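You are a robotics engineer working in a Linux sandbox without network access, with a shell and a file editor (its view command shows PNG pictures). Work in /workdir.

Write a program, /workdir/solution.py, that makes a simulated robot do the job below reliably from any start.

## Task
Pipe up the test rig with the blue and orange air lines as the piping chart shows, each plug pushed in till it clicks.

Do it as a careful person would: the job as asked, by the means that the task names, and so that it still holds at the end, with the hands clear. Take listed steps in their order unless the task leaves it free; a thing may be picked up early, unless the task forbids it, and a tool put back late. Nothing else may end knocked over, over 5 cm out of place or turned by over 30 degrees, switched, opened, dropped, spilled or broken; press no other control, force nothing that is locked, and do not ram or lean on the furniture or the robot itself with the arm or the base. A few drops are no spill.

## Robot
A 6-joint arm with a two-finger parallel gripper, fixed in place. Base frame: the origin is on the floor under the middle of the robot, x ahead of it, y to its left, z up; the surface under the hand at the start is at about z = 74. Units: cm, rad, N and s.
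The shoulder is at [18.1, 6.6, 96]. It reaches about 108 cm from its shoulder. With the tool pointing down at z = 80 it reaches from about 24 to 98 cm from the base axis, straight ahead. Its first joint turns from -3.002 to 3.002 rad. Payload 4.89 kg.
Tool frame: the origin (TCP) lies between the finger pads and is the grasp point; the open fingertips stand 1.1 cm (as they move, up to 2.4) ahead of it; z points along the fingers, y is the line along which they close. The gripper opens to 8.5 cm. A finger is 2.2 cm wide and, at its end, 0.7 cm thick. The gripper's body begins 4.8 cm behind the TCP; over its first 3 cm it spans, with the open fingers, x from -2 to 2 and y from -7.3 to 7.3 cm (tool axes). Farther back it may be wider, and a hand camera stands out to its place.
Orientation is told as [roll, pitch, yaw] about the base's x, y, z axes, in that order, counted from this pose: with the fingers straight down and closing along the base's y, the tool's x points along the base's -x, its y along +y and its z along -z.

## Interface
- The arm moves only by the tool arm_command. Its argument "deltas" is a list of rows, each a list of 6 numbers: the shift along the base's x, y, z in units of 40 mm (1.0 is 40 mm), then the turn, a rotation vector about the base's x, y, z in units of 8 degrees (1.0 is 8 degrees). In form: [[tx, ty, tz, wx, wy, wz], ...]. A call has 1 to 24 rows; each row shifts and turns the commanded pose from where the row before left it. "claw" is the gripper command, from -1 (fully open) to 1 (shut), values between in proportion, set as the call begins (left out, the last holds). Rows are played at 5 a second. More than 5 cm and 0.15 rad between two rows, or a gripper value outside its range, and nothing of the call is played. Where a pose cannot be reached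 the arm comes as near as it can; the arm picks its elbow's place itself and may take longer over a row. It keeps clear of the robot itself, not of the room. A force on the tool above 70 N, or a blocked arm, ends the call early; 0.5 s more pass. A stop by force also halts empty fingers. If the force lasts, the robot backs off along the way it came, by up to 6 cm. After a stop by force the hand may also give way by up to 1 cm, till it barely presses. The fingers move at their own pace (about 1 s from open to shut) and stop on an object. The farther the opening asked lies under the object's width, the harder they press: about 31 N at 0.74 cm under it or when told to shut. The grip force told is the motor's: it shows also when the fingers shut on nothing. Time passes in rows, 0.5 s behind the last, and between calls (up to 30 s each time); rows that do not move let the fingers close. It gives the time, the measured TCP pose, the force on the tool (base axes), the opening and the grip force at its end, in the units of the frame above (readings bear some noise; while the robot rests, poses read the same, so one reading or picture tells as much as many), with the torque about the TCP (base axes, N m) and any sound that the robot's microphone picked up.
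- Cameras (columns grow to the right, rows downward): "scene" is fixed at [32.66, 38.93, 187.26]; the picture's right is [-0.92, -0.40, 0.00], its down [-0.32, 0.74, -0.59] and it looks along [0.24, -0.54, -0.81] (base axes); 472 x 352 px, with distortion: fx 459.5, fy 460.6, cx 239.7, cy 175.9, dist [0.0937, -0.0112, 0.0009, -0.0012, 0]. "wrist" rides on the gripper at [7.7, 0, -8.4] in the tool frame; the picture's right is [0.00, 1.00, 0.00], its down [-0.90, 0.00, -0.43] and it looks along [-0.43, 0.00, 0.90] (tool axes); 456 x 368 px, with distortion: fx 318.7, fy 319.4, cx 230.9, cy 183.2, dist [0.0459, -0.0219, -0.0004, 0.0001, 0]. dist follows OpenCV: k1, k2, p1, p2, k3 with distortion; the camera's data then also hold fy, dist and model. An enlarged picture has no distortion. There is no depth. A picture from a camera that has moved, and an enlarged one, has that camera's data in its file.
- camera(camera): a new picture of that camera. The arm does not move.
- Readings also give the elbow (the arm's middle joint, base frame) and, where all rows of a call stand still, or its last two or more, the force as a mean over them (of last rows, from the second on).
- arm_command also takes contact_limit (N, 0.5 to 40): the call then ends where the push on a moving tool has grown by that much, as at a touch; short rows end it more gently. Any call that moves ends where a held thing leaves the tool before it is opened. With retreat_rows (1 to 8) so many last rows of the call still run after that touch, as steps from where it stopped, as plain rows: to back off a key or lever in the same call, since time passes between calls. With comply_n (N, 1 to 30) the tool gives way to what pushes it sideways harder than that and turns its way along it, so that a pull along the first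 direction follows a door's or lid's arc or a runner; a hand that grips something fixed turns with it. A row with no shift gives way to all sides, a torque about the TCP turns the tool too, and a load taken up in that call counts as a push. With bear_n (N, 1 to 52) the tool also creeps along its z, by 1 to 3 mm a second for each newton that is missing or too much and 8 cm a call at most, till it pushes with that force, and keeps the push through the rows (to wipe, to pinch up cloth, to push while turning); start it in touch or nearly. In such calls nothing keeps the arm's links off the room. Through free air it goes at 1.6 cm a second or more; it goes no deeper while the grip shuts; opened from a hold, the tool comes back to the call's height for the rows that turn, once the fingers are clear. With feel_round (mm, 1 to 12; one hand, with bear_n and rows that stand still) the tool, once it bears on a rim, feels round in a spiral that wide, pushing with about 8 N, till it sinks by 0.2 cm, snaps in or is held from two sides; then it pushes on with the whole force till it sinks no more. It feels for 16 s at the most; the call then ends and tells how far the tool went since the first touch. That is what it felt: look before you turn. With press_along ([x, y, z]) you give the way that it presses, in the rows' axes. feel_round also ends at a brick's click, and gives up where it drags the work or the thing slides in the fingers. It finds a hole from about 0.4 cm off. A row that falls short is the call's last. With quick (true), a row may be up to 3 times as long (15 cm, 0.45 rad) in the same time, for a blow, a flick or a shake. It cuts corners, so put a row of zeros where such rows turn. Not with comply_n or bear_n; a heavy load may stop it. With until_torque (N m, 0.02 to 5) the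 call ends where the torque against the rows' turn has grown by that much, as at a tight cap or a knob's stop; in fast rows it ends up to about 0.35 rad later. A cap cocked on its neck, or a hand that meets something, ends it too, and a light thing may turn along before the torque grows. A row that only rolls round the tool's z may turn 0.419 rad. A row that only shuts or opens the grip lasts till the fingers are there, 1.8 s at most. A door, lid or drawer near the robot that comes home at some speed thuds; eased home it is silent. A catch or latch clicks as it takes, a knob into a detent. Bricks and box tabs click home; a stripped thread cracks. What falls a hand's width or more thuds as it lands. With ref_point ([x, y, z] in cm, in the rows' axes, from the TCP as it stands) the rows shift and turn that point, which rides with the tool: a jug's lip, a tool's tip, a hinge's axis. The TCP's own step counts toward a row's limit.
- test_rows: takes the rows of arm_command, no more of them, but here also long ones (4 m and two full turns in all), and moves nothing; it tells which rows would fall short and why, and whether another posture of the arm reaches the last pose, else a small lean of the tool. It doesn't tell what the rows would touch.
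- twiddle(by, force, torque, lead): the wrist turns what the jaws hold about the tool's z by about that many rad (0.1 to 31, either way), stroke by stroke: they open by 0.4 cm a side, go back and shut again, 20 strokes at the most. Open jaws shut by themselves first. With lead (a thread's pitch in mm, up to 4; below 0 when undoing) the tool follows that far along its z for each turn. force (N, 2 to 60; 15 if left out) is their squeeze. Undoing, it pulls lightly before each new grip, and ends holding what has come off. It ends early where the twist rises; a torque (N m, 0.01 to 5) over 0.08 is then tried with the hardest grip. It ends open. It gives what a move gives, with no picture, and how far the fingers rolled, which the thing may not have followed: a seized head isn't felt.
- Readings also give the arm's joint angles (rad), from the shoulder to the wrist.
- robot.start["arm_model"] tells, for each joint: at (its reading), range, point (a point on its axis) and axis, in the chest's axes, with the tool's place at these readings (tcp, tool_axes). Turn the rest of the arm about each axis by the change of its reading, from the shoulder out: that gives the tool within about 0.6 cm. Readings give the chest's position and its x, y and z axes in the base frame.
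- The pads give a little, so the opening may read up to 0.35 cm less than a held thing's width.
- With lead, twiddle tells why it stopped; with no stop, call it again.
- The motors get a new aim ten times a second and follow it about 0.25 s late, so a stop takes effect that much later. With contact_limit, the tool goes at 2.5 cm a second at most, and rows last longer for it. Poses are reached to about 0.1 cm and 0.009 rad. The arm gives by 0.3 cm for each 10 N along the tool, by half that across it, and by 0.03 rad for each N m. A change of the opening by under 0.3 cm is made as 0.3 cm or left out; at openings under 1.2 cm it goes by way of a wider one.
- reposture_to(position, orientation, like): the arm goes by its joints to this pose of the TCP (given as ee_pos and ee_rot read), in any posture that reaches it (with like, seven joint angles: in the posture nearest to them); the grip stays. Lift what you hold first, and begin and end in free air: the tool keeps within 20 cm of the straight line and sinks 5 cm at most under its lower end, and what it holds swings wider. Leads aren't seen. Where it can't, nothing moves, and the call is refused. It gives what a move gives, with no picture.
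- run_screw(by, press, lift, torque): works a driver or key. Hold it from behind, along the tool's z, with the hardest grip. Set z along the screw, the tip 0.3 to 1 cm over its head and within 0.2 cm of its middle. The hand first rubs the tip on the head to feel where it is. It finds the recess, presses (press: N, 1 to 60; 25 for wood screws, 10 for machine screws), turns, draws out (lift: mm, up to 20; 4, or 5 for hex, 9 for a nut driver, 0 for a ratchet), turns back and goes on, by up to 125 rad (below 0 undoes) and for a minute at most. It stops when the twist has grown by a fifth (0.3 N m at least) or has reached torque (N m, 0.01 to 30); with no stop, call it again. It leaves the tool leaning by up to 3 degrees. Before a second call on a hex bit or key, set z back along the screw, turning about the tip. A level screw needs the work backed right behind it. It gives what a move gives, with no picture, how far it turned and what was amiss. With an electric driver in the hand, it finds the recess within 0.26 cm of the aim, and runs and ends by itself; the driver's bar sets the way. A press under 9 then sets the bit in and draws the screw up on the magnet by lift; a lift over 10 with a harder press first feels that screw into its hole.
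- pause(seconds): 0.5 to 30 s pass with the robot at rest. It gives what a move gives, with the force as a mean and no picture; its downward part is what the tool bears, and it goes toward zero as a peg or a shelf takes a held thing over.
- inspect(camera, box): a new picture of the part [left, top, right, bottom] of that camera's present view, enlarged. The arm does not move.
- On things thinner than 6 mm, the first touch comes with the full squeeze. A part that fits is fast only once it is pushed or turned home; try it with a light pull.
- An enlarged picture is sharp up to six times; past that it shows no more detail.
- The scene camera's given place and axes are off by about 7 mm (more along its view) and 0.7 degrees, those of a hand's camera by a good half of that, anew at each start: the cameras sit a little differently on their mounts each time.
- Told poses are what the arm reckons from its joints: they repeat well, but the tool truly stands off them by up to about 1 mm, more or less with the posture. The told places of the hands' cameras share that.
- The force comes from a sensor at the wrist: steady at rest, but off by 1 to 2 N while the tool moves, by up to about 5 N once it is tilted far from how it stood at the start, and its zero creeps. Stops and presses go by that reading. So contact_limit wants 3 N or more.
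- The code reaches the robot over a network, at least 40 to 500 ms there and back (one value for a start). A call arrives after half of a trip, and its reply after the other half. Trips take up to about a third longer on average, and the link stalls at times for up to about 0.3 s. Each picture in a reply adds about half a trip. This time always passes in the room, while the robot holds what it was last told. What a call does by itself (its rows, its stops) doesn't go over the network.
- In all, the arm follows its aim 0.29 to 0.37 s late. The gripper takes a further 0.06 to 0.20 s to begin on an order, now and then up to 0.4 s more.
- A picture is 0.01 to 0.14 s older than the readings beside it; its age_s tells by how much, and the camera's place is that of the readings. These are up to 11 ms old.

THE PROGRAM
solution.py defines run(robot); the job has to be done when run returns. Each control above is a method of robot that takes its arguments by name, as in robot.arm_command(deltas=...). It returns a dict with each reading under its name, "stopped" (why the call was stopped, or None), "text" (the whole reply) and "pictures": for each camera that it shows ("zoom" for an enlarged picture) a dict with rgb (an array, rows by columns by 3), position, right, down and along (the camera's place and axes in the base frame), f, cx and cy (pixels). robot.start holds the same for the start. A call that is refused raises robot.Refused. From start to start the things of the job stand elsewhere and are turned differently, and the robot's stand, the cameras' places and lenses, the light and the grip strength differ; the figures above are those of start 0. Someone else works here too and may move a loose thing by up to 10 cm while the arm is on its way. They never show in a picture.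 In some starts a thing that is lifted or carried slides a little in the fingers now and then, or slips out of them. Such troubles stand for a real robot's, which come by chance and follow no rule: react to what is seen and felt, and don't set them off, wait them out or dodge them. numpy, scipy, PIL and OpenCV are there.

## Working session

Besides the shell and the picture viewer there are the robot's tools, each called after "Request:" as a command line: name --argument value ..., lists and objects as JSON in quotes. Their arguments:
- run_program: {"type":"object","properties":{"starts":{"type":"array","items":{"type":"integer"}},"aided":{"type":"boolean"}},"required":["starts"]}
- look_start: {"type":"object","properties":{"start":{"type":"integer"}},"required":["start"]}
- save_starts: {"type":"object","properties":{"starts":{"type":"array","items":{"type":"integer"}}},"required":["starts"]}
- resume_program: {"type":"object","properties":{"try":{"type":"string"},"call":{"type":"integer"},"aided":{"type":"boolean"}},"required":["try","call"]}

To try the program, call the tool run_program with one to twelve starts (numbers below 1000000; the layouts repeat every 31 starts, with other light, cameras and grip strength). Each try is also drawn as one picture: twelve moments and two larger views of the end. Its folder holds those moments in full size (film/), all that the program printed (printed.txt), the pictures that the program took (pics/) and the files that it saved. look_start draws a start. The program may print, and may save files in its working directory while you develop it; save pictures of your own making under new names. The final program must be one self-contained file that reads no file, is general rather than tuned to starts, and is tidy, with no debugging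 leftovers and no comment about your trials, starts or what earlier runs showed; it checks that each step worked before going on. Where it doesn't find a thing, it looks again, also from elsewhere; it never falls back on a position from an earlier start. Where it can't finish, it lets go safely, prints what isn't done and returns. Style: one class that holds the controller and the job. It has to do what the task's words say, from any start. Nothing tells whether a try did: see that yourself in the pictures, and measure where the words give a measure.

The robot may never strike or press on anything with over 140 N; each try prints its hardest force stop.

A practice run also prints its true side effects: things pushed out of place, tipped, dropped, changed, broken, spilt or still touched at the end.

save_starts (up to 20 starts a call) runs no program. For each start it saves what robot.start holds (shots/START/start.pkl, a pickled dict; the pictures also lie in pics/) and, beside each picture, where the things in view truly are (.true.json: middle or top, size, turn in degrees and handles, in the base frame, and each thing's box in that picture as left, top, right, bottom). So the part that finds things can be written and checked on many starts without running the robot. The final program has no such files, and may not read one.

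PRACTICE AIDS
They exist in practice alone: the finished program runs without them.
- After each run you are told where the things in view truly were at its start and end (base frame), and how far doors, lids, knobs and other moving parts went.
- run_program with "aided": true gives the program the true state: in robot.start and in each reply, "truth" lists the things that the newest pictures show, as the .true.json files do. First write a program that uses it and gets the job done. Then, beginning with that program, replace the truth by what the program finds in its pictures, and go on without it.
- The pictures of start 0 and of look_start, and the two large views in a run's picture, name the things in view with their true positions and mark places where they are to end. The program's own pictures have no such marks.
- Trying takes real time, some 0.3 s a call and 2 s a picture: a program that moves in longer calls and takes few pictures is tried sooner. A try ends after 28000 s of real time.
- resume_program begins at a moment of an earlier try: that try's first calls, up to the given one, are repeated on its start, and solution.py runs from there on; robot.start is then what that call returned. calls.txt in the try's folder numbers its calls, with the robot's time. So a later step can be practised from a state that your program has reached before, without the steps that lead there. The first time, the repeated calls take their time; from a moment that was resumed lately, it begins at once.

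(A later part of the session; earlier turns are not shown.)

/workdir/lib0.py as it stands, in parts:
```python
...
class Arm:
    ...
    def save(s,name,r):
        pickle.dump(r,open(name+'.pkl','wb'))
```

Request:
run_program --starts '[219,220,223,235,238,239,241,242,243,245,246,247]' --aided false

```text
start 219: the program ran to its end; ended at 1192 s after 564 calls; force stops 0; side effects: none; picture: runs/028_start219/film.png
truly, at the start (base frame, cm): blue air line middle [57.4, -29.4, 74.4]; blue line plug middle [69.9, -31.1, 74.7], turned -112.0 degrees; blue line plug middle [68.2, -37.0, 74.7], turned -116.0 degrees; orange air line middle [61.2, -27.9, 74.4]; orange line plug middle [71.7, -20.4, 74.7], turned -71.0 degrees; orange line plug middle [73.8, -25.7, 74.7], turned -63.0 degrees; blue air line middle [56.0, 0.0, 74.3]; blue line plug middle [68.3, 3.6, 74.7], turned -83.0 degrees; blue line plug middle [68.7, -1.9, 74.7], turned -89.0 degrees; orange air line middle [55.6, -9.3, 74.3]; orange line plug middle [68.4, -8.4, 74.7], turned -98.0 degrees; orange line plug middle [67.6, -13.9, 74.7], turned -102.0 degrees; blue air line middle [62.8, -56.2, 74.4]; blue line plug middle [75.7, -56.1, 74.7], turned -95.0 degrees; blue line plug middle [74.6, -61.3, 74.7], turned -102.0 degrees; orange air line middle [61.7, -50.7, 74.4]
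truly, at the end (base frame, cm): blue air line middle [69.0, -26.3, 75.9]; blue line plug middle [78.6, -11.9, 78.2], turned -90.0 degrees; blue line plug middle [78.5, -41.9, 78.2], turned -91.0 degrees; orange air line middle [68.8, -31.1, 76.4]; orange line plug middle [78.5, -16.1, 78.2], turned -90.0 degrees; orange line plug middle [78.5, -46.1, 78.2], turned -90.0 degrees; blue air line middle [67.2, -10.1, 76.1]; blue line plug middle [78.6, 0.6, 78.2], turned -90.0 degrees; blue line plug middle [78.6, -20.9, 78.1], turned -90.0 degrees; orange air line middle [67.3, -14.4, 75.9]; orange line plug middle [78.6, -3.6, 78.2], turned -90.0 degrees; orange line plug middle [78.6, -25.1, 78.2], turned -90.0 degrees; blue air line middle [68.2, -42.0, 76.1]; blue line plug middle [78.5, -29.9, 78.2], turned -90.0 degrees; blue line plug middle [78.6, -55.9, 78.2], turned -90.0 degrees; orange air line middle [66.8, -42.9, 75.9]

start 220: the program ran to its end; ended at 1093 s after 512 calls; force stops 0; side effects: none; picture: runs/028_start220/film.png
truly, at the start (base frame, cm): blue air line middle [66.2, -21.9, 74.4]; blue line plug middle [78.5, -23.6, 74.7], turned -111.0 degrees; blue line plug middle [77.4, -29.1, 74.7], turned -110.0 degrees; orange air line middle [66.5, -14.2, 74.4]; orange line plug middle [79.4, -12.2, 74.7], turned -94.0 degrees; orange line plug middle [78.6, -17.7, 74.7], turned -94.0 degrees; blue air line middle [62.2, 1.0, 74.3]; blue line plug middle [75.0, 0.7, 74.7], turned -104.0 degrees; blue line plug middle [73.7, -4.8, 74.7], turned -103.0 degrees; orange air line middle [72.3, -5.8, 74.3]; orange line plug middle [84.2, -0.8, 74.7], turned -80.0 degrees; orange line plug middle [85.2, -6.3, 74.7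], turned -80.0 degrees; blue air line middle [61.8, -44.9, 74.3]; blue line plug middle [74.1, -48.8, 74.7], turned -120.0 degrees; blue line plug middle [71.3, -53.7, 74.7], turned -120.0 degrees; orange air line middle [64.2, -34.6, 74.3]
truly, at the end (base frame, cm): blue air line middle [78.8, -21.8, 76.4]; blue line plug middle [88.6, -6.9, 78.2], turned -90.0 degrees; blue line plug middle [88.6, -36.9, 78.2], turned -90.0 degrees; orange air line middle [79.0, -26.2, 75.9]; orange line plug middle [88.5, -11.1, 78.2], turned -90.0 degrees; orange line plug middle [88.6, -41.1, 78.2], turned -90.0 degrees; blue air line middle [77.2, -6.1, 76.1]; blue line plug middle [88.6, 5.6, 78.2], turned -90.0 degrees; blue line plug middle [88.5, -15.9, 78.2], turned -90.0 degrees; orange air line middle [77.3, -8.4, 76.0]; orange line plug middle [88.5, 1.4, 78.2], turned -90.0 degrees; orange line plug middle [88.6, -20.1, 78.2], turned -90.0 degrees; blue air line middle [77.9, -37.9, 76.4]; blue line plug middle [88.6, -24.9, 78.2], turned -90.0 degrees; blue line plug middle [88.6, -50.9, 78.2], turned -90.0 degrees; orange air line middle [76.8, -38.0, 75.9]

start 223: the program ran to its end; ended at 1057 s after 501 calls; force stops 0; side effects: none; picture: runs/028_start223/film.png
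truly, at the start (base frame, cm): blue air line middle [47.5, -43.8, 74.3]; blue line plug middle [59.1, -38.1, 74.7], turned -76.0 degrees; blue line plug middle [60.4, -43.6, 74.7], turned -76.0 degrees; orange air line middle [56.9, -40.3, 74.6]; orange line plug middle [69.9, -40.9, 74.7], turned -115.0 degrees; orange line plug middle [67.5, -46.0, 74.7], turned -115.0 degrees; blue air line middle [55.1, -6.8, 74.3]; blue line plug middle [67.9, -6.1, 74.7], turned -99.0 degrees; blue line plug middle [67.0, -11.6, 74.7], turned -99.0 degrees; orange air line middle [56.4, -31.1, 74.3]; orange line plug middle [66.6, -23.3, 74.7], turned -65.0 degrees; orange line plug middle [69.0, -28.3, 74.7], turned -65.0 degrees; blue air line middle [48.4, -66.9, 74.3]; blue line plug middle [60.6, -62.6, 74.7], turned -83.0 degrees; blue line plug middle [61.2, -68.2, 74.7], turned -83.0 degrees; orange air line middle [55.5, -51.8, 74.3]
truly, at the end (base frame, cm): blue air line middle [63.8, -36.8, 76.2]; blue line plug middle [73.5, -21.9, 78.2], turned -90.0 degrees; blue line plug middle [73.5, -51.9, 78.2], turned -90.0 degrees; orange air line middle [61.9, -53.8, 75.9]; orange line plug middle [73.5, -44.1, 78.2], turned -90.0 degrees; orange line plug middle [73.6, -61.7, 78.2], turned -90.0 degrees; blue air line middle [62.1, -20.1, 76.1]; blue line plug middle [73.5, -9.4, 78.2], turned -90.0 degrees; blue line plug middle [73.5, -30.9, 78.1], turned -90.0 degrees; orange air line middle [62.3, -24.4, 75.8]; orange line plug middle [73.5, -13.6, 78.2], turned -90.0 degrees; orange line plug middle [73.5, -35.1, 78.2], turned -90.0 degrees; blue air line middle [62.8, -53.1, 76.4]; blue line plug middle [73.5, -39.9, 78.2], turned -90.0 degrees; blue line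 plug middle [73.5, -65.9, 78.2], turned -90.0 degrees; orange air line middle [64.2, -40.3, 76.3]

start 235: the program ran to its end; ended at 1109 s after 520 calls; force stops 0; side effects: none; picture: runs/028_start235/film.png
truly, at the start (base frame, cm): blue air line middle [50.3, -43.4, 74.5]; blue line plug middle [59.1, -33.8, 74.7], turned -54.0 degrees; blue line plug middle [61.8, -38.2, 74.7], turned -57.0 degrees; orange air line middle [50.0, -23.8, 74.3]; orange line plug middle [62.9, -23.0, 74.7], turned -99.0 degrees; orange line plug middle [62.0, -28.6, 74.7], turned -99.0 degrees; blue air line middle [44.3, -8.0, 74.2]; blue line plug middle [56.2, -2.9, 74.7], turned -79.0 degrees; blue line plug middle [57.2, -8.4, 74.7], turned -79.0 degrees; orange air line middle [56.8, -9.9, 74.4]; orange line plug middle [69.7, -9.6, 74.7], turned -102.0 degrees; orange line plug middle [68.5, -15.1, 74.7], turned -102.0 degrees; blue air line middle [51.6, -54.9, 74.3]; blue line plug middle [63.6, -59.6, 74.7], turned -124.0 degrees; blue line plug middle [60.5, -64.3, 74.7], turned -124.0 degrees; orange air line middle [52.0, -42.8, 74.5]
truly, at the end (base frame, cm): blue air line middle [63.7, -32.0, 76.3]; blue line plug middle [73.5, -16.9, 78.2], turned -90.0 degrees; blue line plug middle [73.5, -46.9, 78.2], turned -90.0 degrees; orange air line middle [64.0, -36.1, 76.1]; orange line plug middle [73.6, -21.1, 78.2], turned -90.0 degrees; orange line plug middle [73.6, -51.1, 78.2], turned -90.0 degrees; blue air line middle [62.1, -15.1, 76.2]; blue line plug middle [73.5, -4.4, 78.2], turned -90.0 degrees; blue line plug middle [73.6, -25.9, 78.2], turned -90.0 degrees; orange air line middle [62.3, -19.4, 75.9]; orange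 line plug middle [73.6, -8.6, 78.2], turned -90.0 degrees; orange line plug middle [73.6, -30.1, 78.2], turned -90.0 degrees; blue air line middle [62.9, -47.8, 76.2]; blue line plug middle [73.5, -34.9, 78.1], turned -90.0 degrees; blue line plug middle [73.5, -60.9, 78.2], turned -90.0 degrees; orange air line middle [61.9, -48.0, 75.7]

start 238: the program ran to its end; ended at 1272 s after 541 calls; force stops 0; side effects: none; picture: runs/028_start238/film.png
truly, at the start (base frame, cm): blue air line middle [53.5, -46.0, 74.4]; blue line plug middle [63.4, -37.9, 74.7], turned -64.0 degrees; blue line plug middle [66.0, -42.8, 74.7], turned -64.0 degrees; orange air line middle [59.1, -38.9, 74.3]; orange line plug middle [68.6, -30.2, 74.7], turned -60.0 degrees; orange line plug middle [71.4, -35.1, 74.7], turned -60.0 degrees; blue air line middle [59.7, -13.0, 74.3]; blue line plug middle [70.2, -5.5, 74.7], turned -67.0 degrees; blue line plug middle [72.4, -10.6, 74.7], turned -67.0 degrees; orange air line middle [56.1, -26.5, 74.3]; orange line plug middle [66.8, -19.3, 74.7], turned -68.0 degrees; orange line plug middle [68.8, -24.5, 74.7], turned -68.0 degrees; blue air line middle [58.9, -62.4, 74.3]; blue line plug middle [71.3, -65.7, 74.7], turned -117.0 degrees; blue line plug middle [68.8, -70.7, 74.7], turned -117.0 degrees; orange air line middle [62.9, -51.6, 74.3]
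truly, at the end (base frame, cm): blue air line middle [68.8, -36.9, 76.3]; blue line plug middle [78.6, -21.9, 78.2], turned -90.0 degrees; blue line plug middle [78.6, -51.9, 78.2], turned -90.0 degrees; orange air line middle [68.9, -41.3, 76.0]; orange line plug middle [78.5, -26.1, 78.2], turned -89.0 degrees; orange line plug middle [78.6, -56.1, 78.2], turned -90.0 degrees; blue air line middle [67.2, -20.1, 76.0]; blue line plug middle [78.5, -9.4, 78.2], turned -90.0 degrees; blue line plug middle [78.5, -30.9, 78.2], turned -90.0 degrees; orange air line middle [67.2, -24.4, 75.9]; orange line plug middle [78.5, -13.6, 78.2], turned -90.0 degrees; orange line plug middle [78.5, -35.1, 78.2], turned -90.0 degrees; blue air line middle [68.0, -52.8, 76.3]; blue line plug middle [78.6, -39.9, 78.1], turned -90.0 degrees; blue line plug middle [78.6, -65.9, 78.2], turned -90.0 degrees; orange air line middle [66.9, -52.9, 75.8]

start 239: the program ran to its end; ended at 1074 s after 540 calls; force stops 0; side effects: none; picture: runs/028_start239/film.png
truly, at the start (base frame, cm): blue air line middle [54.9, -27.5, 74.3]; blue line plug middle [67.0, -23.1, 74.7], turned -83.0 degrees; blue line plug middle [67.7, -28.7, 74.7], turned -83.0 degrees; orange air line middle [55.8, -18.6, 74.3]; orange line plug middle [67.5, -13.2, 74.7], turned -78.0 degrees; orange line plug middle [68.7, -18.7, 74.7], turned -78.0 degrees; blue air line middle [57.9, 3.6, 74.3]; blue line plug middle [69.3, 10.0, 74.7], turned -70.0 degrees; blue line plug middle [70.5, 4.5, 74.7], turned -72.0 degrees; orange air line middle [54.1, -0.9, 74.4]; orange line plug middle [67.8, -2.3, 74.7], turned -109.0 degrees; orange line plug middle [63.8, -8.5, 74.7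], turned -107.0 degrees; blue air line middle [58.3, -46.9, 74.3]; blue line plug middle [70.9, -49.5, 74.7], turned -114.0 degrees; blue line plug middle [68.7, -54.6, 74.7], turned -114.0 degrees; orange air line middle [61.3, -34.7, 74.3]
truly, at the end (base frame, cm): blue air line middle [68.8, -21.7, 76.1]; blue line plug middle [78.6, -6.9, 78.2], turned -90.0 degrees; blue line plug middle [78.5, -36.9, 78.2], turned -90.0 degrees; orange air line middle [69.0, -26.1, 76.1]; orange line plug middle [78.6, -11.1, 78.2], turned -90.0 degrees; orange line plug middle [78.6, -41.1, 78.2], turned -90.0 degrees; blue air line middle [67.2, -5.1, 76.1]; blue line plug middle [78.5, 5.6, 78.2], turned -90.0 degrees; blue line plug middle [78.6, -15.9, 78.1], turned -90.0 degrees; orange air line middle [67.2, -9.4, 76.0]; orange line plug middle [78.5, 1.4, 78.2], turned -90.0 degrees; orange line plug middle [78.5, -20.1, 78.2], turned -90.0 degrees; blue air line middle [67.9, -37.9, 76.2]; blue line plug middle [78.5, -24.9, 78.1], turned -90.0 degrees; blue line plug middle [78.6, -50.9, 78.2], turned -90.0 degrees; orange air line middle [66.9, -37.9, 75.7]

start 241: the program ran to its end; ended at 994 s after 478 calls; force stops 0; side effects: none; picture: runs/028_start241/film.png
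truly, at the start (base frame, cm): blue air line middle [66.5, -21.9, 74.3]; blue line plug middle [79.3, -23.2, 74.7], turned -108.0 degrees; blue line plug middle [77.6, -28.5, 74.7], turned -108.0 degrees; orange air line middle [62.4, -12.3, 74.3]; orange line plug middle [75.2, -11.6, 74.7], turned -99.0 degrees; orange line plug middle [74.3, -17.1, 74.7], turned -99.0 degrees; blue air line middle [65.8, 12.1, 74.3]; blue line plug middle [78.7, 12.1, 74.7], turned -102.0 degrees; blue line plug middle [77.5, 6.6, 74.7], turned -102.0 degrees; orange air line middle [65.2, 2.4, 74.3]; orange line plug middle [78.1, 1.7, 74.7], turned -106.0 degrees; orange line plug middle [76.6, -3.7, 74.7], turned -106.0 degrees; blue air line middle [61.4, -53.7, 74.3]; blue line plug middle [72.2, -46.7, 74.7], turned -69.0 degrees; blue line plug middle [74.2, -51.9, 74.7], turned -69.0 degrees; orange air line middle [60.4, -40.8, 74.3]
truly, at the end (base frame, cm): blue air line middle [74.1, -22.5, 76.1]; blue line plug middle [83.5, -6.9, 78.2], turned -90.0 degrees; blue line plug middle [83.6, -36.9, 78.2], turned -90.0 degrees; orange air line middle [73.9, -25.6, 76.2]; orange line plug middle [83.5, -11.1, 78.2], turned -90.0 degrees; orange line plug middle [83.6, -41.1, 78.2], turned -90.0 degrees; blue air line middle [72.2, -5.2, 76.1]; blue line plug middle [83.6, 5.6, 78.2], turned -90.0 degrees; blue line plug middle [83.5, -15.9, 78.1], turned -90.0 degrees; orange air line middle [72.2, -9.4, 76.0]; orange line plug middle [83.5, 1.4, 78.2], turned -90.0 degrees; orange line plug middle [83.5, -20.1, 78.2], turned -90.0 degrees; blue air line middle [72.9, -38.0, 76.2]; blue line plug middle [83.5, -24.9, 78.2], turned -90.0 degrees; blue line plug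 middle [83.6, -50.9, 78.2], turned -90.0 degrees; orange air line middle [71.8, -37.8, 75.7]

start 242: the program ran to its end; ended at 964 s after 483 calls; force stops 0; side effects: none; picture: runs/028_start242/film.png
truly, at the start (base frame, cm): blue air line middle [67.0, -27.3, 74.3]; blue line plug middle [79.1, -31.8, 74.7], turned -123.0 degrees; blue line plug middle [76.1, -36.5, 74.7], turned -123.0 degrees; orange air line middle [64.3, -14.7, 74.4]; orange line plug middle [77.7, -18.0, 74.7], turned -107.0 degrees; orange line plug middle [73.5, -21.9, 74.7], turned -109.0 degrees; blue air line middle [52.1, -3.4, 74.1]; blue line plug middle [65.0, -3.8, 74.7], turned -104.0 degrees; blue line plug middle [63.6, -9.2, 74.7], turned -105.0 degrees; orange air line middle [64.2, -10.1, 74.4]; orange line plug middle [75.1, -4.6, 74.7], turned -76.0 degrees; orange line plug middle [77.5, -9.1, 74.7], turned -79.0 degrees; blue air line middle [62.4, -59.1, 74.3]; blue line plug middle [75.0, -56.5, 74.7], turned -91.0 degrees; blue line plug middle [74.9, -62.1, 74.7], turned -91.0 degrees; orange air line middle [65.5, -41.0, 74.3]
truly, at the end (base frame, cm): blue air line middle [73.9, -27.6, 76.3]; blue line plug middle [83.5, -11.9, 78.2], turned -90.0 degrees; blue line plug middle [83.6, -41.9, 78.2], turned -90.0 degrees; orange air line middle [74.0, -30.1, 76.3]; orange line plug middle [83.6, -16.1, 78.2], turned -90.0 degrees; orange line plug middle [83.5, -46.1, 78.2], turned -91.0 degrees; blue air line middle [72.2, -10.0, 76.0]; blue line plug middle [83.6, 0.6, 78.2], turned -90.0 degrees; blue line plug middle [83.5, -20.9, 78.2], turned -90.0 degrees; orange air line middle [72.2, -14.4, 75.9]; orange line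 plug middle [83.5, -3.6, 78.2], turned -90.0 degrees; orange line plug middle [83.6, -25.1, 78.2], turned -91.0 degrees; blue air line middle [72.9, -42.8, 76.3]; blue line plug middle [83.5, -29.9, 78.1], turned -90.0 degrees; blue line plug middle [83.5, -55.9, 78.2], turned -90.0 degrees; orange air line middle [71.8, -43.0, 75.7]

start 243: the program ran to its end; ended at 1350 s after 585 calls; force stops 0; side effects: none; picture: runs/028_start243/film.png
truly, at the start (base frame, cm): blue air line middle [67.2, -36.0, 74.3]; blue line plug middle [79.9, -33.4, 74.7], turned -90.0 degrees; blue line plug middle [79.8, -39.0, 74.7], turned -91.0 degrees; orange air line middle [60.0, -32.8, 74.5]; orange line plug middle [70.8, -26.2, 74.7], turned -70.0 degrees; orange line plug middle [72.9, -30.8, 74.7], turned -74.0 degrees; blue air line middle [61.0, 2.6, 74.3]; blue line plug middle [74.1, -1.5, 74.7], turned -110.0 degrees; blue line plug middle [70.0, -5.0, 74.7], turned -111.0 degrees; orange air line middle [62.4, -9.3, 74.3]; orange line plug middle [74.6, -13.0, 74.7], turned -117.0 degrees; orange line plug middle [72.0, -18.0, 74.7], turned -120.0 degrees; blue air line middle [58.5, -63.0, 74.3]; blue line plug middle [71.0, -59.5, 74.7], turned -87.0 degrees; blue line plug middle [71.2, -65.1, 74.7], turned -87.0 degrees; orange air line middle [56.1, -38.7, 74.4]
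truly, at the end (base frame, cm): blue air line middle [74.3, -32.7, 75.8]; blue line plug middle [83.6, -16.9, 78.2], turned -90.0 degrees; blue line plug middle [83.6, -46.9, 78.2], turned -90.0 degrees; orange air line middle [74.3, -35.6, 75.9]; orange line plug middle [83.6, -21.1, 78.2], turned -90.0 degrees; orange line plug middle [83.6, -51.1, 78.2], turned -91.0 degrees; blue air line middle [72.2, -15.1, 76.0]; blue line plug middle [83.6, -4.4, 78.2], turned -90.0 degrees; blue line plug middle [83.5, -25.9, 78.1], turned -90.0 degrees; orange air line middle [72.3, -19.3, 76.0]; orange line plug middle [83.6, -8.6, 78.2], turned -90.0 degrees; orange line plug middle [83.6, -30.1, 78.2], turned -90.0 degrees; blue air line middle [72.9, -48.0, 76.0]; blue line plug middle [83.6, -34.9, 78.2], turned -90.0 degrees; blue line plug middle [83.5, -60.9, 78.2], turned -90.0 degrees; orange air line middle [71.8, -47.8, 76.0]

start 245: the program ran to its end; ended at 1201 s after 501 calls; force stops 0; side effects: none; picture: runs/028_start245/film.png
truly, at the start (base frame, cm): blue air line middle [58.7, -31.1, 74.3]; blue line plug middle [71.3, -28.5, 74.7], turned -91.0 degrees; blue line plug middle [71.3, -34.1, 74.7], turned -91.0 degrees; orange air line middle [55.8, -14.9, 74.4]; orange line plug middle [67.9, -19.5, 74.7], turned -119.0 degrees; orange line plug middle [65.0, -23.9, 74.7], turned -121.0 degrees; blue air line middle [62.1, -4.3, 74.3]; blue line plug middle [71.7, 4.4, 74.7], turned -60.0 degrees; blue line plug middle [74.3, -0.6, 74.7], turned -60.0 degrees; orange air line middle [57.3, -11.5, 74.6]; orange line plug middle [69.0, -6.8, 74.7], turned -76.0 degrees; orange line plug middle [70.1, -10.7, 74.7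], turned -77.0 degrees; blue air line middle [52.2, -53.2, 74.3]; blue line plug middle [64.4, -54.8, 74.7], turned -110.0 degrees; blue line plug middle [63.8, -59.9, 74.7], turned -109.0 degrees; orange air line middle [55.6, -44.3, 74.3]
truly, at the end (base frame, cm): blue air line middle [68.9, -27.4, 76.1]; blue line plug middle [78.5, -11.9, 78.2], turned -90.0 degrees; blue line plug middle [78.6, -41.9, 78.2], turned -90.0 degrees; orange air line middle [69.0, -30.1, 76.3]; orange line plug middle [78.6, -16.1, 78.2], turned -90.0 degrees; orange line plug middle [78.6, -46.1, 78.2], turned -90.0 degrees; blue air line middle [67.2, -11.0, 76.2]; blue line plug middle [78.6, 0.6, 78.2], turned -90.0 degrees; blue line plug middle [78.5, -20.9, 78.1], turned -90.0 degrees; orange air line middle [67.3, -14.0, 75.9]; orange line plug middle [78.6, -3.6, 78.2], turned -90.0 degrees; orange line plug middle [78.5, -25.1, 78.2], turned -90.0 degrees; blue air line middle [67.9, -42.6, 76.4]; blue line plug middle [78.5, -29.9, 78.1], turned -90.0 degrees; blue line plug middle [78.6, -55.9, 78.2], turned -90.0 degrees; orange air line middle [66.7, -42.9, 76.0]

start 246: the program ran to its end; ended at 967 s after 443 calls; force stops 0; side effects: none; picture: runs/028_start246/film.png
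truly, at the start (base frame, cm): blue air line middle [65.0, -20.3, 74.3]; blue line plug middle [77.6, -17.3, 74.7], turned -90.0 degrees; blue line plug middle [77.6, -22.9, 74.7], turned -90.0 degrees; orange air line middle [61.5, -12.7, 74.3]; orange line plug middle [73.4, -7.9, 74.7], turned -80.0 degrees; orange line plug middle [74.4, -13.4, 74.7], turned -80.0 degrees; blue air line middle [56.8, 13.6, 74.3]; blue line plug middle [69.6, 12.4, 74.7], turned -108.0 degrees; blue line plug middle [67.9, 7.1, 74.7], turned -108.0 degrees; orange air line middle [63.7, 1.2, 74.3]; orange line plug middle [76.6, 2.3, 74.7], turned -98.0 degrees; orange line plug middle [75.8, -3.3, 74.7], turned -98.0 degrees; blue air line middle [54.6, -44.1, 74.3]; blue line plug middle [67.5, -43.3, 74.7], turned -99.0 degrees; blue line plug middle [66.6, -48.8, 74.7], turned -99.0 degrees; orange air line middle [57.4, -31.8, 74.3]
truly, at the end (base frame, cm): blue air line middle [74.0, -17.6, 76.1]; blue line plug middle [83.5, -1.9, 78.2], turned -90.0 degrees; blue line plug middle [83.5, -31.9, 78.2], turned -90.0 degrees; orange air line middle [74.0, -20.3, 76.2]; orange line plug middle [83.5, -6.1, 78.2], turned -90.0 degrees; orange line plug middle [83.5, -36.1, 78.2], turned -90.0 degrees; blue air line middle [72.1, -0.1, 76.2]; blue line plug middle [83.5, 10.6, 78.2], turned -90.0 degrees; blue line plug middle [83.5, -10.9, 78.1], turned -90.0 degrees; orange air line middle [72.2, -4.1, 75.9]; orange line plug middle [83.5, 6.4, 78.2], turned -90.0 degrees; orange line plug middle [83.5, -15.1, 78.2], turned -90.0 degrees; blue air line middle [72.9, -32.9, 76.3]; blue line plug middle [83.5, -19.9, 78.2], turned -90.0 degrees; blue line plug middle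 [83.6, -45.9, 78.2], turned -90.0 degrees; orange air line middle [71.8, -32.8, 75.9]

start 247: the program ran to its end; ended at 1064 s after 486 calls; force stops 0; side effects: none; picture: runs/028_start247/film.png
truly, at the start (base frame, cm): blue air line middle [55.0, -44.3, 74.3]; blue line plug middle [64.9, -36.1, 74.7], turned -63.0 degrees; blue line plug middle [67.5, -41.1, 74.7], turned -63.0 degrees; orange air line middle [58.9, -33.9, 74.3]; orange line plug middle [68.5, -25.3, 74.7], turned -61.0 degrees; orange line plug middle [71.2, -30.2, 74.7], turned -61.0 degrees; blue air line middle [54.2, -6.7, 74.3]; blue line plug middle [64.8, 0.7, 74.7], turned -67.0 degrees; blue line plug middle [66.9, -4.4, 74.7], turned -67.0 degrees; orange air line middle [48.5, -22.6, 74.2]; orange line plug middle [61.3, -21.2, 74.7], turned -97.0 degrees; orange line plug middle [60.6, -26.8, 74.7], turned -97.0 degrees; blue air line middle [60.8, -63.0, 74.3]; blue line plug middle [73.7, -61.3, 74.7], turned -96.0 degrees; blue line plug middle [73.0, -66.8, 74.7], turned -96.0 degrees; orange air line middle [55.6, -53.9, 74.3]
truly, at the end (base frame, cm): blue air line middle [68.8, -31.9, 76.0]; blue line plug middle [78.5, -16.9, 78.2], turned -90.0 degrees; blue line plug middle [78.5, -46.9, 78.2], turned -90.0 degrees; orange air line middle [67.3, -19.4, 75.8]; orange line plug middle [78.5, -8.6, 78.2], turned -90.0 degrees; orange line plug middle [78.5, -30.1, 78.2], turned -90.0 degrees; blue air line middle [67.2, -15.2, 76.1]; blue line plug middle [78.6, -4.4, 78.2], turned -90.0 degrees; blue line plug middle [78.6, -25.9, 78.2], turned -90.0 degrees; orange air line middle [68.9, -36.2, 76.4]; orange line plug middle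 [78.6, -21.1, 78.2], turned -90.0 degrees; orange line plug middle [78.5, -51.1, 78.2], turned -90.0 degrees; blue air line middle [68.0, -47.7, 76.2]; blue line plug middle [78.6, -34.9, 78.2], turned -90.0 degrees; blue line plug middle [78.6, -60.9, 78.2], turned -90.0 degrees; orange air line middle [66.8, -47.9, 75.8]
```

```bash
cd /workdir; for d in runs/028_start*; do echo "$d: $(wc -c < $d/printed.txt) $(head -c 200 $d/printed.txt)"; done; ls runs/028_start219 runs/028_start219/film; python3 -c "
from PIL import Image
print(Image.open('runs/028_start219/film.png').size)"; head -3 runs/028_start219/calls.txt | cut -c1-300; tail -3 runs/028_start219/calls.txt | cut -c1-300; ls runs/028_start219/pics | tail -4
```

```text
runs/028_start219: 0 
runs/028_start220: 0 
runs/028_start223: 0 
runs/028_start235: 0 
runs/028_start238: 0 
runs/028_start239: 0 
runs/028_start241: 0 
runs/028_start242: 0 
runs/028_start243: 0 
runs/028_start245: 0 
runs/028_start246: 0 
runs/028_start247: 0 
runs/028_start219:
calls.txt
film
film.png
pics
printed.txt
solution.py

runs/028_start219/film:
00_0s.png
01_37s.png
02_77s.png
03_124s.png
04_175s.png
05_268s.png
06_420s.png
07_588s.png
08_768s.png
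09_910s.png
10_1065s.png
11_1192s.png
(1280, 1000)
1 2.3 s arm_command
2 2.4 s camera
3 5.0 s arm_command
562 1192.0 s arm_command
563 1192.1 s inspect
564 1192.3 s inspect
620_zoom.json
620_zoom.png
621_zoom.json
621_zoom.png
```

View /workdir/runs/028_start243/film.png

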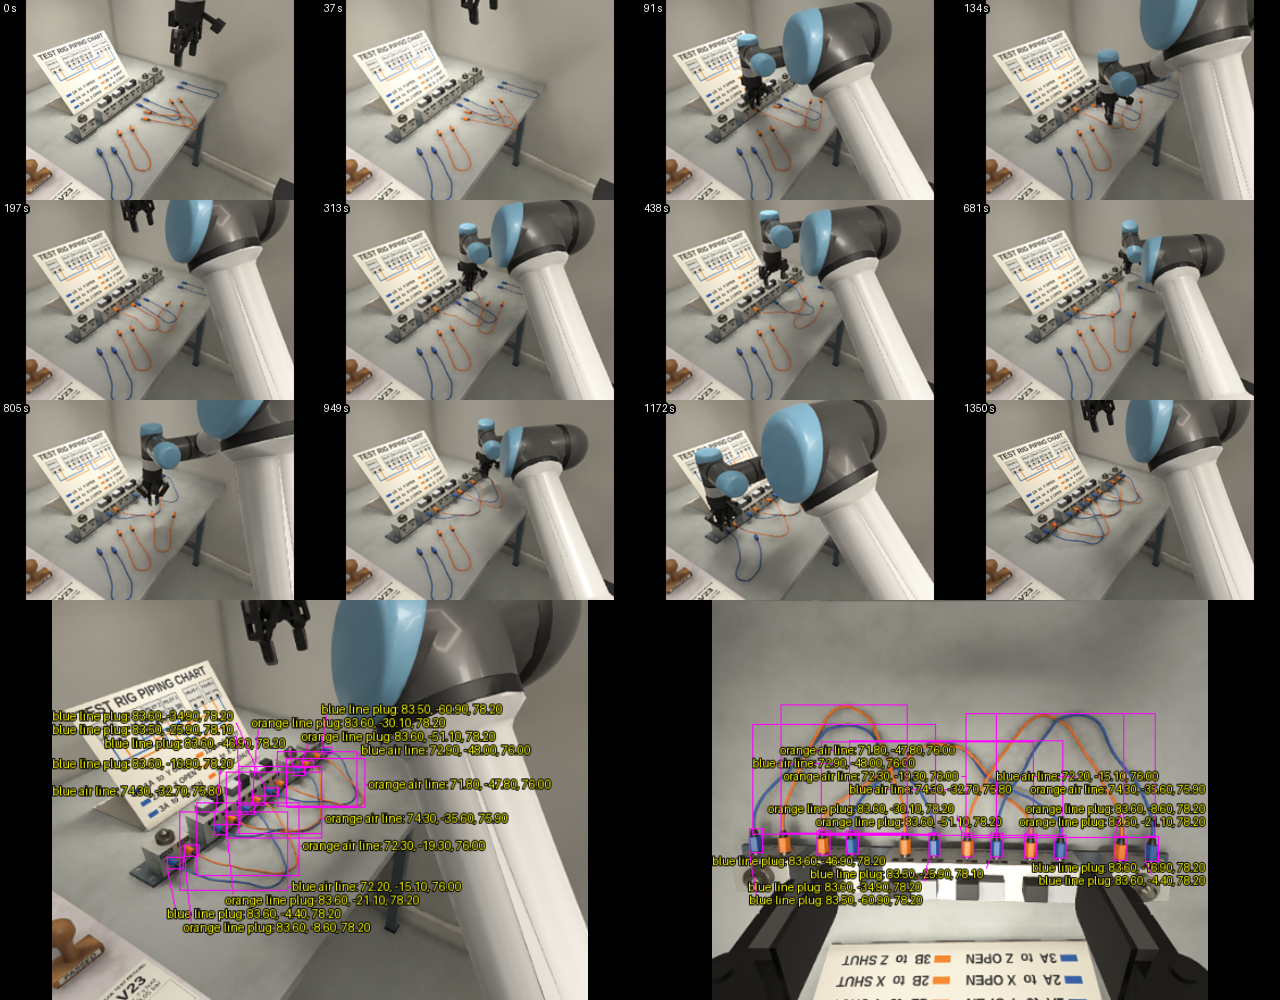

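```bash
cd /workdir && cat > endrow.py <<'E'
import sys,glob,json,numpy as np,cv2
from PIL import Image
run=sys.argv[1]
rows=[]
for d in sorted(glob.glob(f'runs/{run}_start*')):
    fs=sorted(glob.glob(d+'/pics/*_zoom.png'),key=lambda f:int(f.split('/')[-1].split('_')[0]))[-2:]
    strips=[]
    for f in fs:
        im=np.array(Image.open(f).convert('RGB')).astype(int)
        o=((im[...,0]-im[...,2])>70).astype(np.uint8)
        o=cv2.erode(o,np.ones((9,9)))
        y=int(np.median(np.argwhere(o)[:,0])) if o.any() else im.shape[0]//2
        h=im.shape[0]//9
        s=im[max(y-h,0):y+h].astype(np.uint8)
        strips.append(cv2.resize(s,(700,120),interpolation=cv2.INTER_AREA))
    r=np.ascontiguousarray(np.hstack(strips))
    cv2.putText(r,d[-3:],(2,16),0,0.6,(255,255,0),2)
    rows.append(r)
Image.fromarray(np.vstack(rows)).save(f'/tmp/endrow_{run}.png')
E
python3 endrow.py 028
```

```text
(no output)
```

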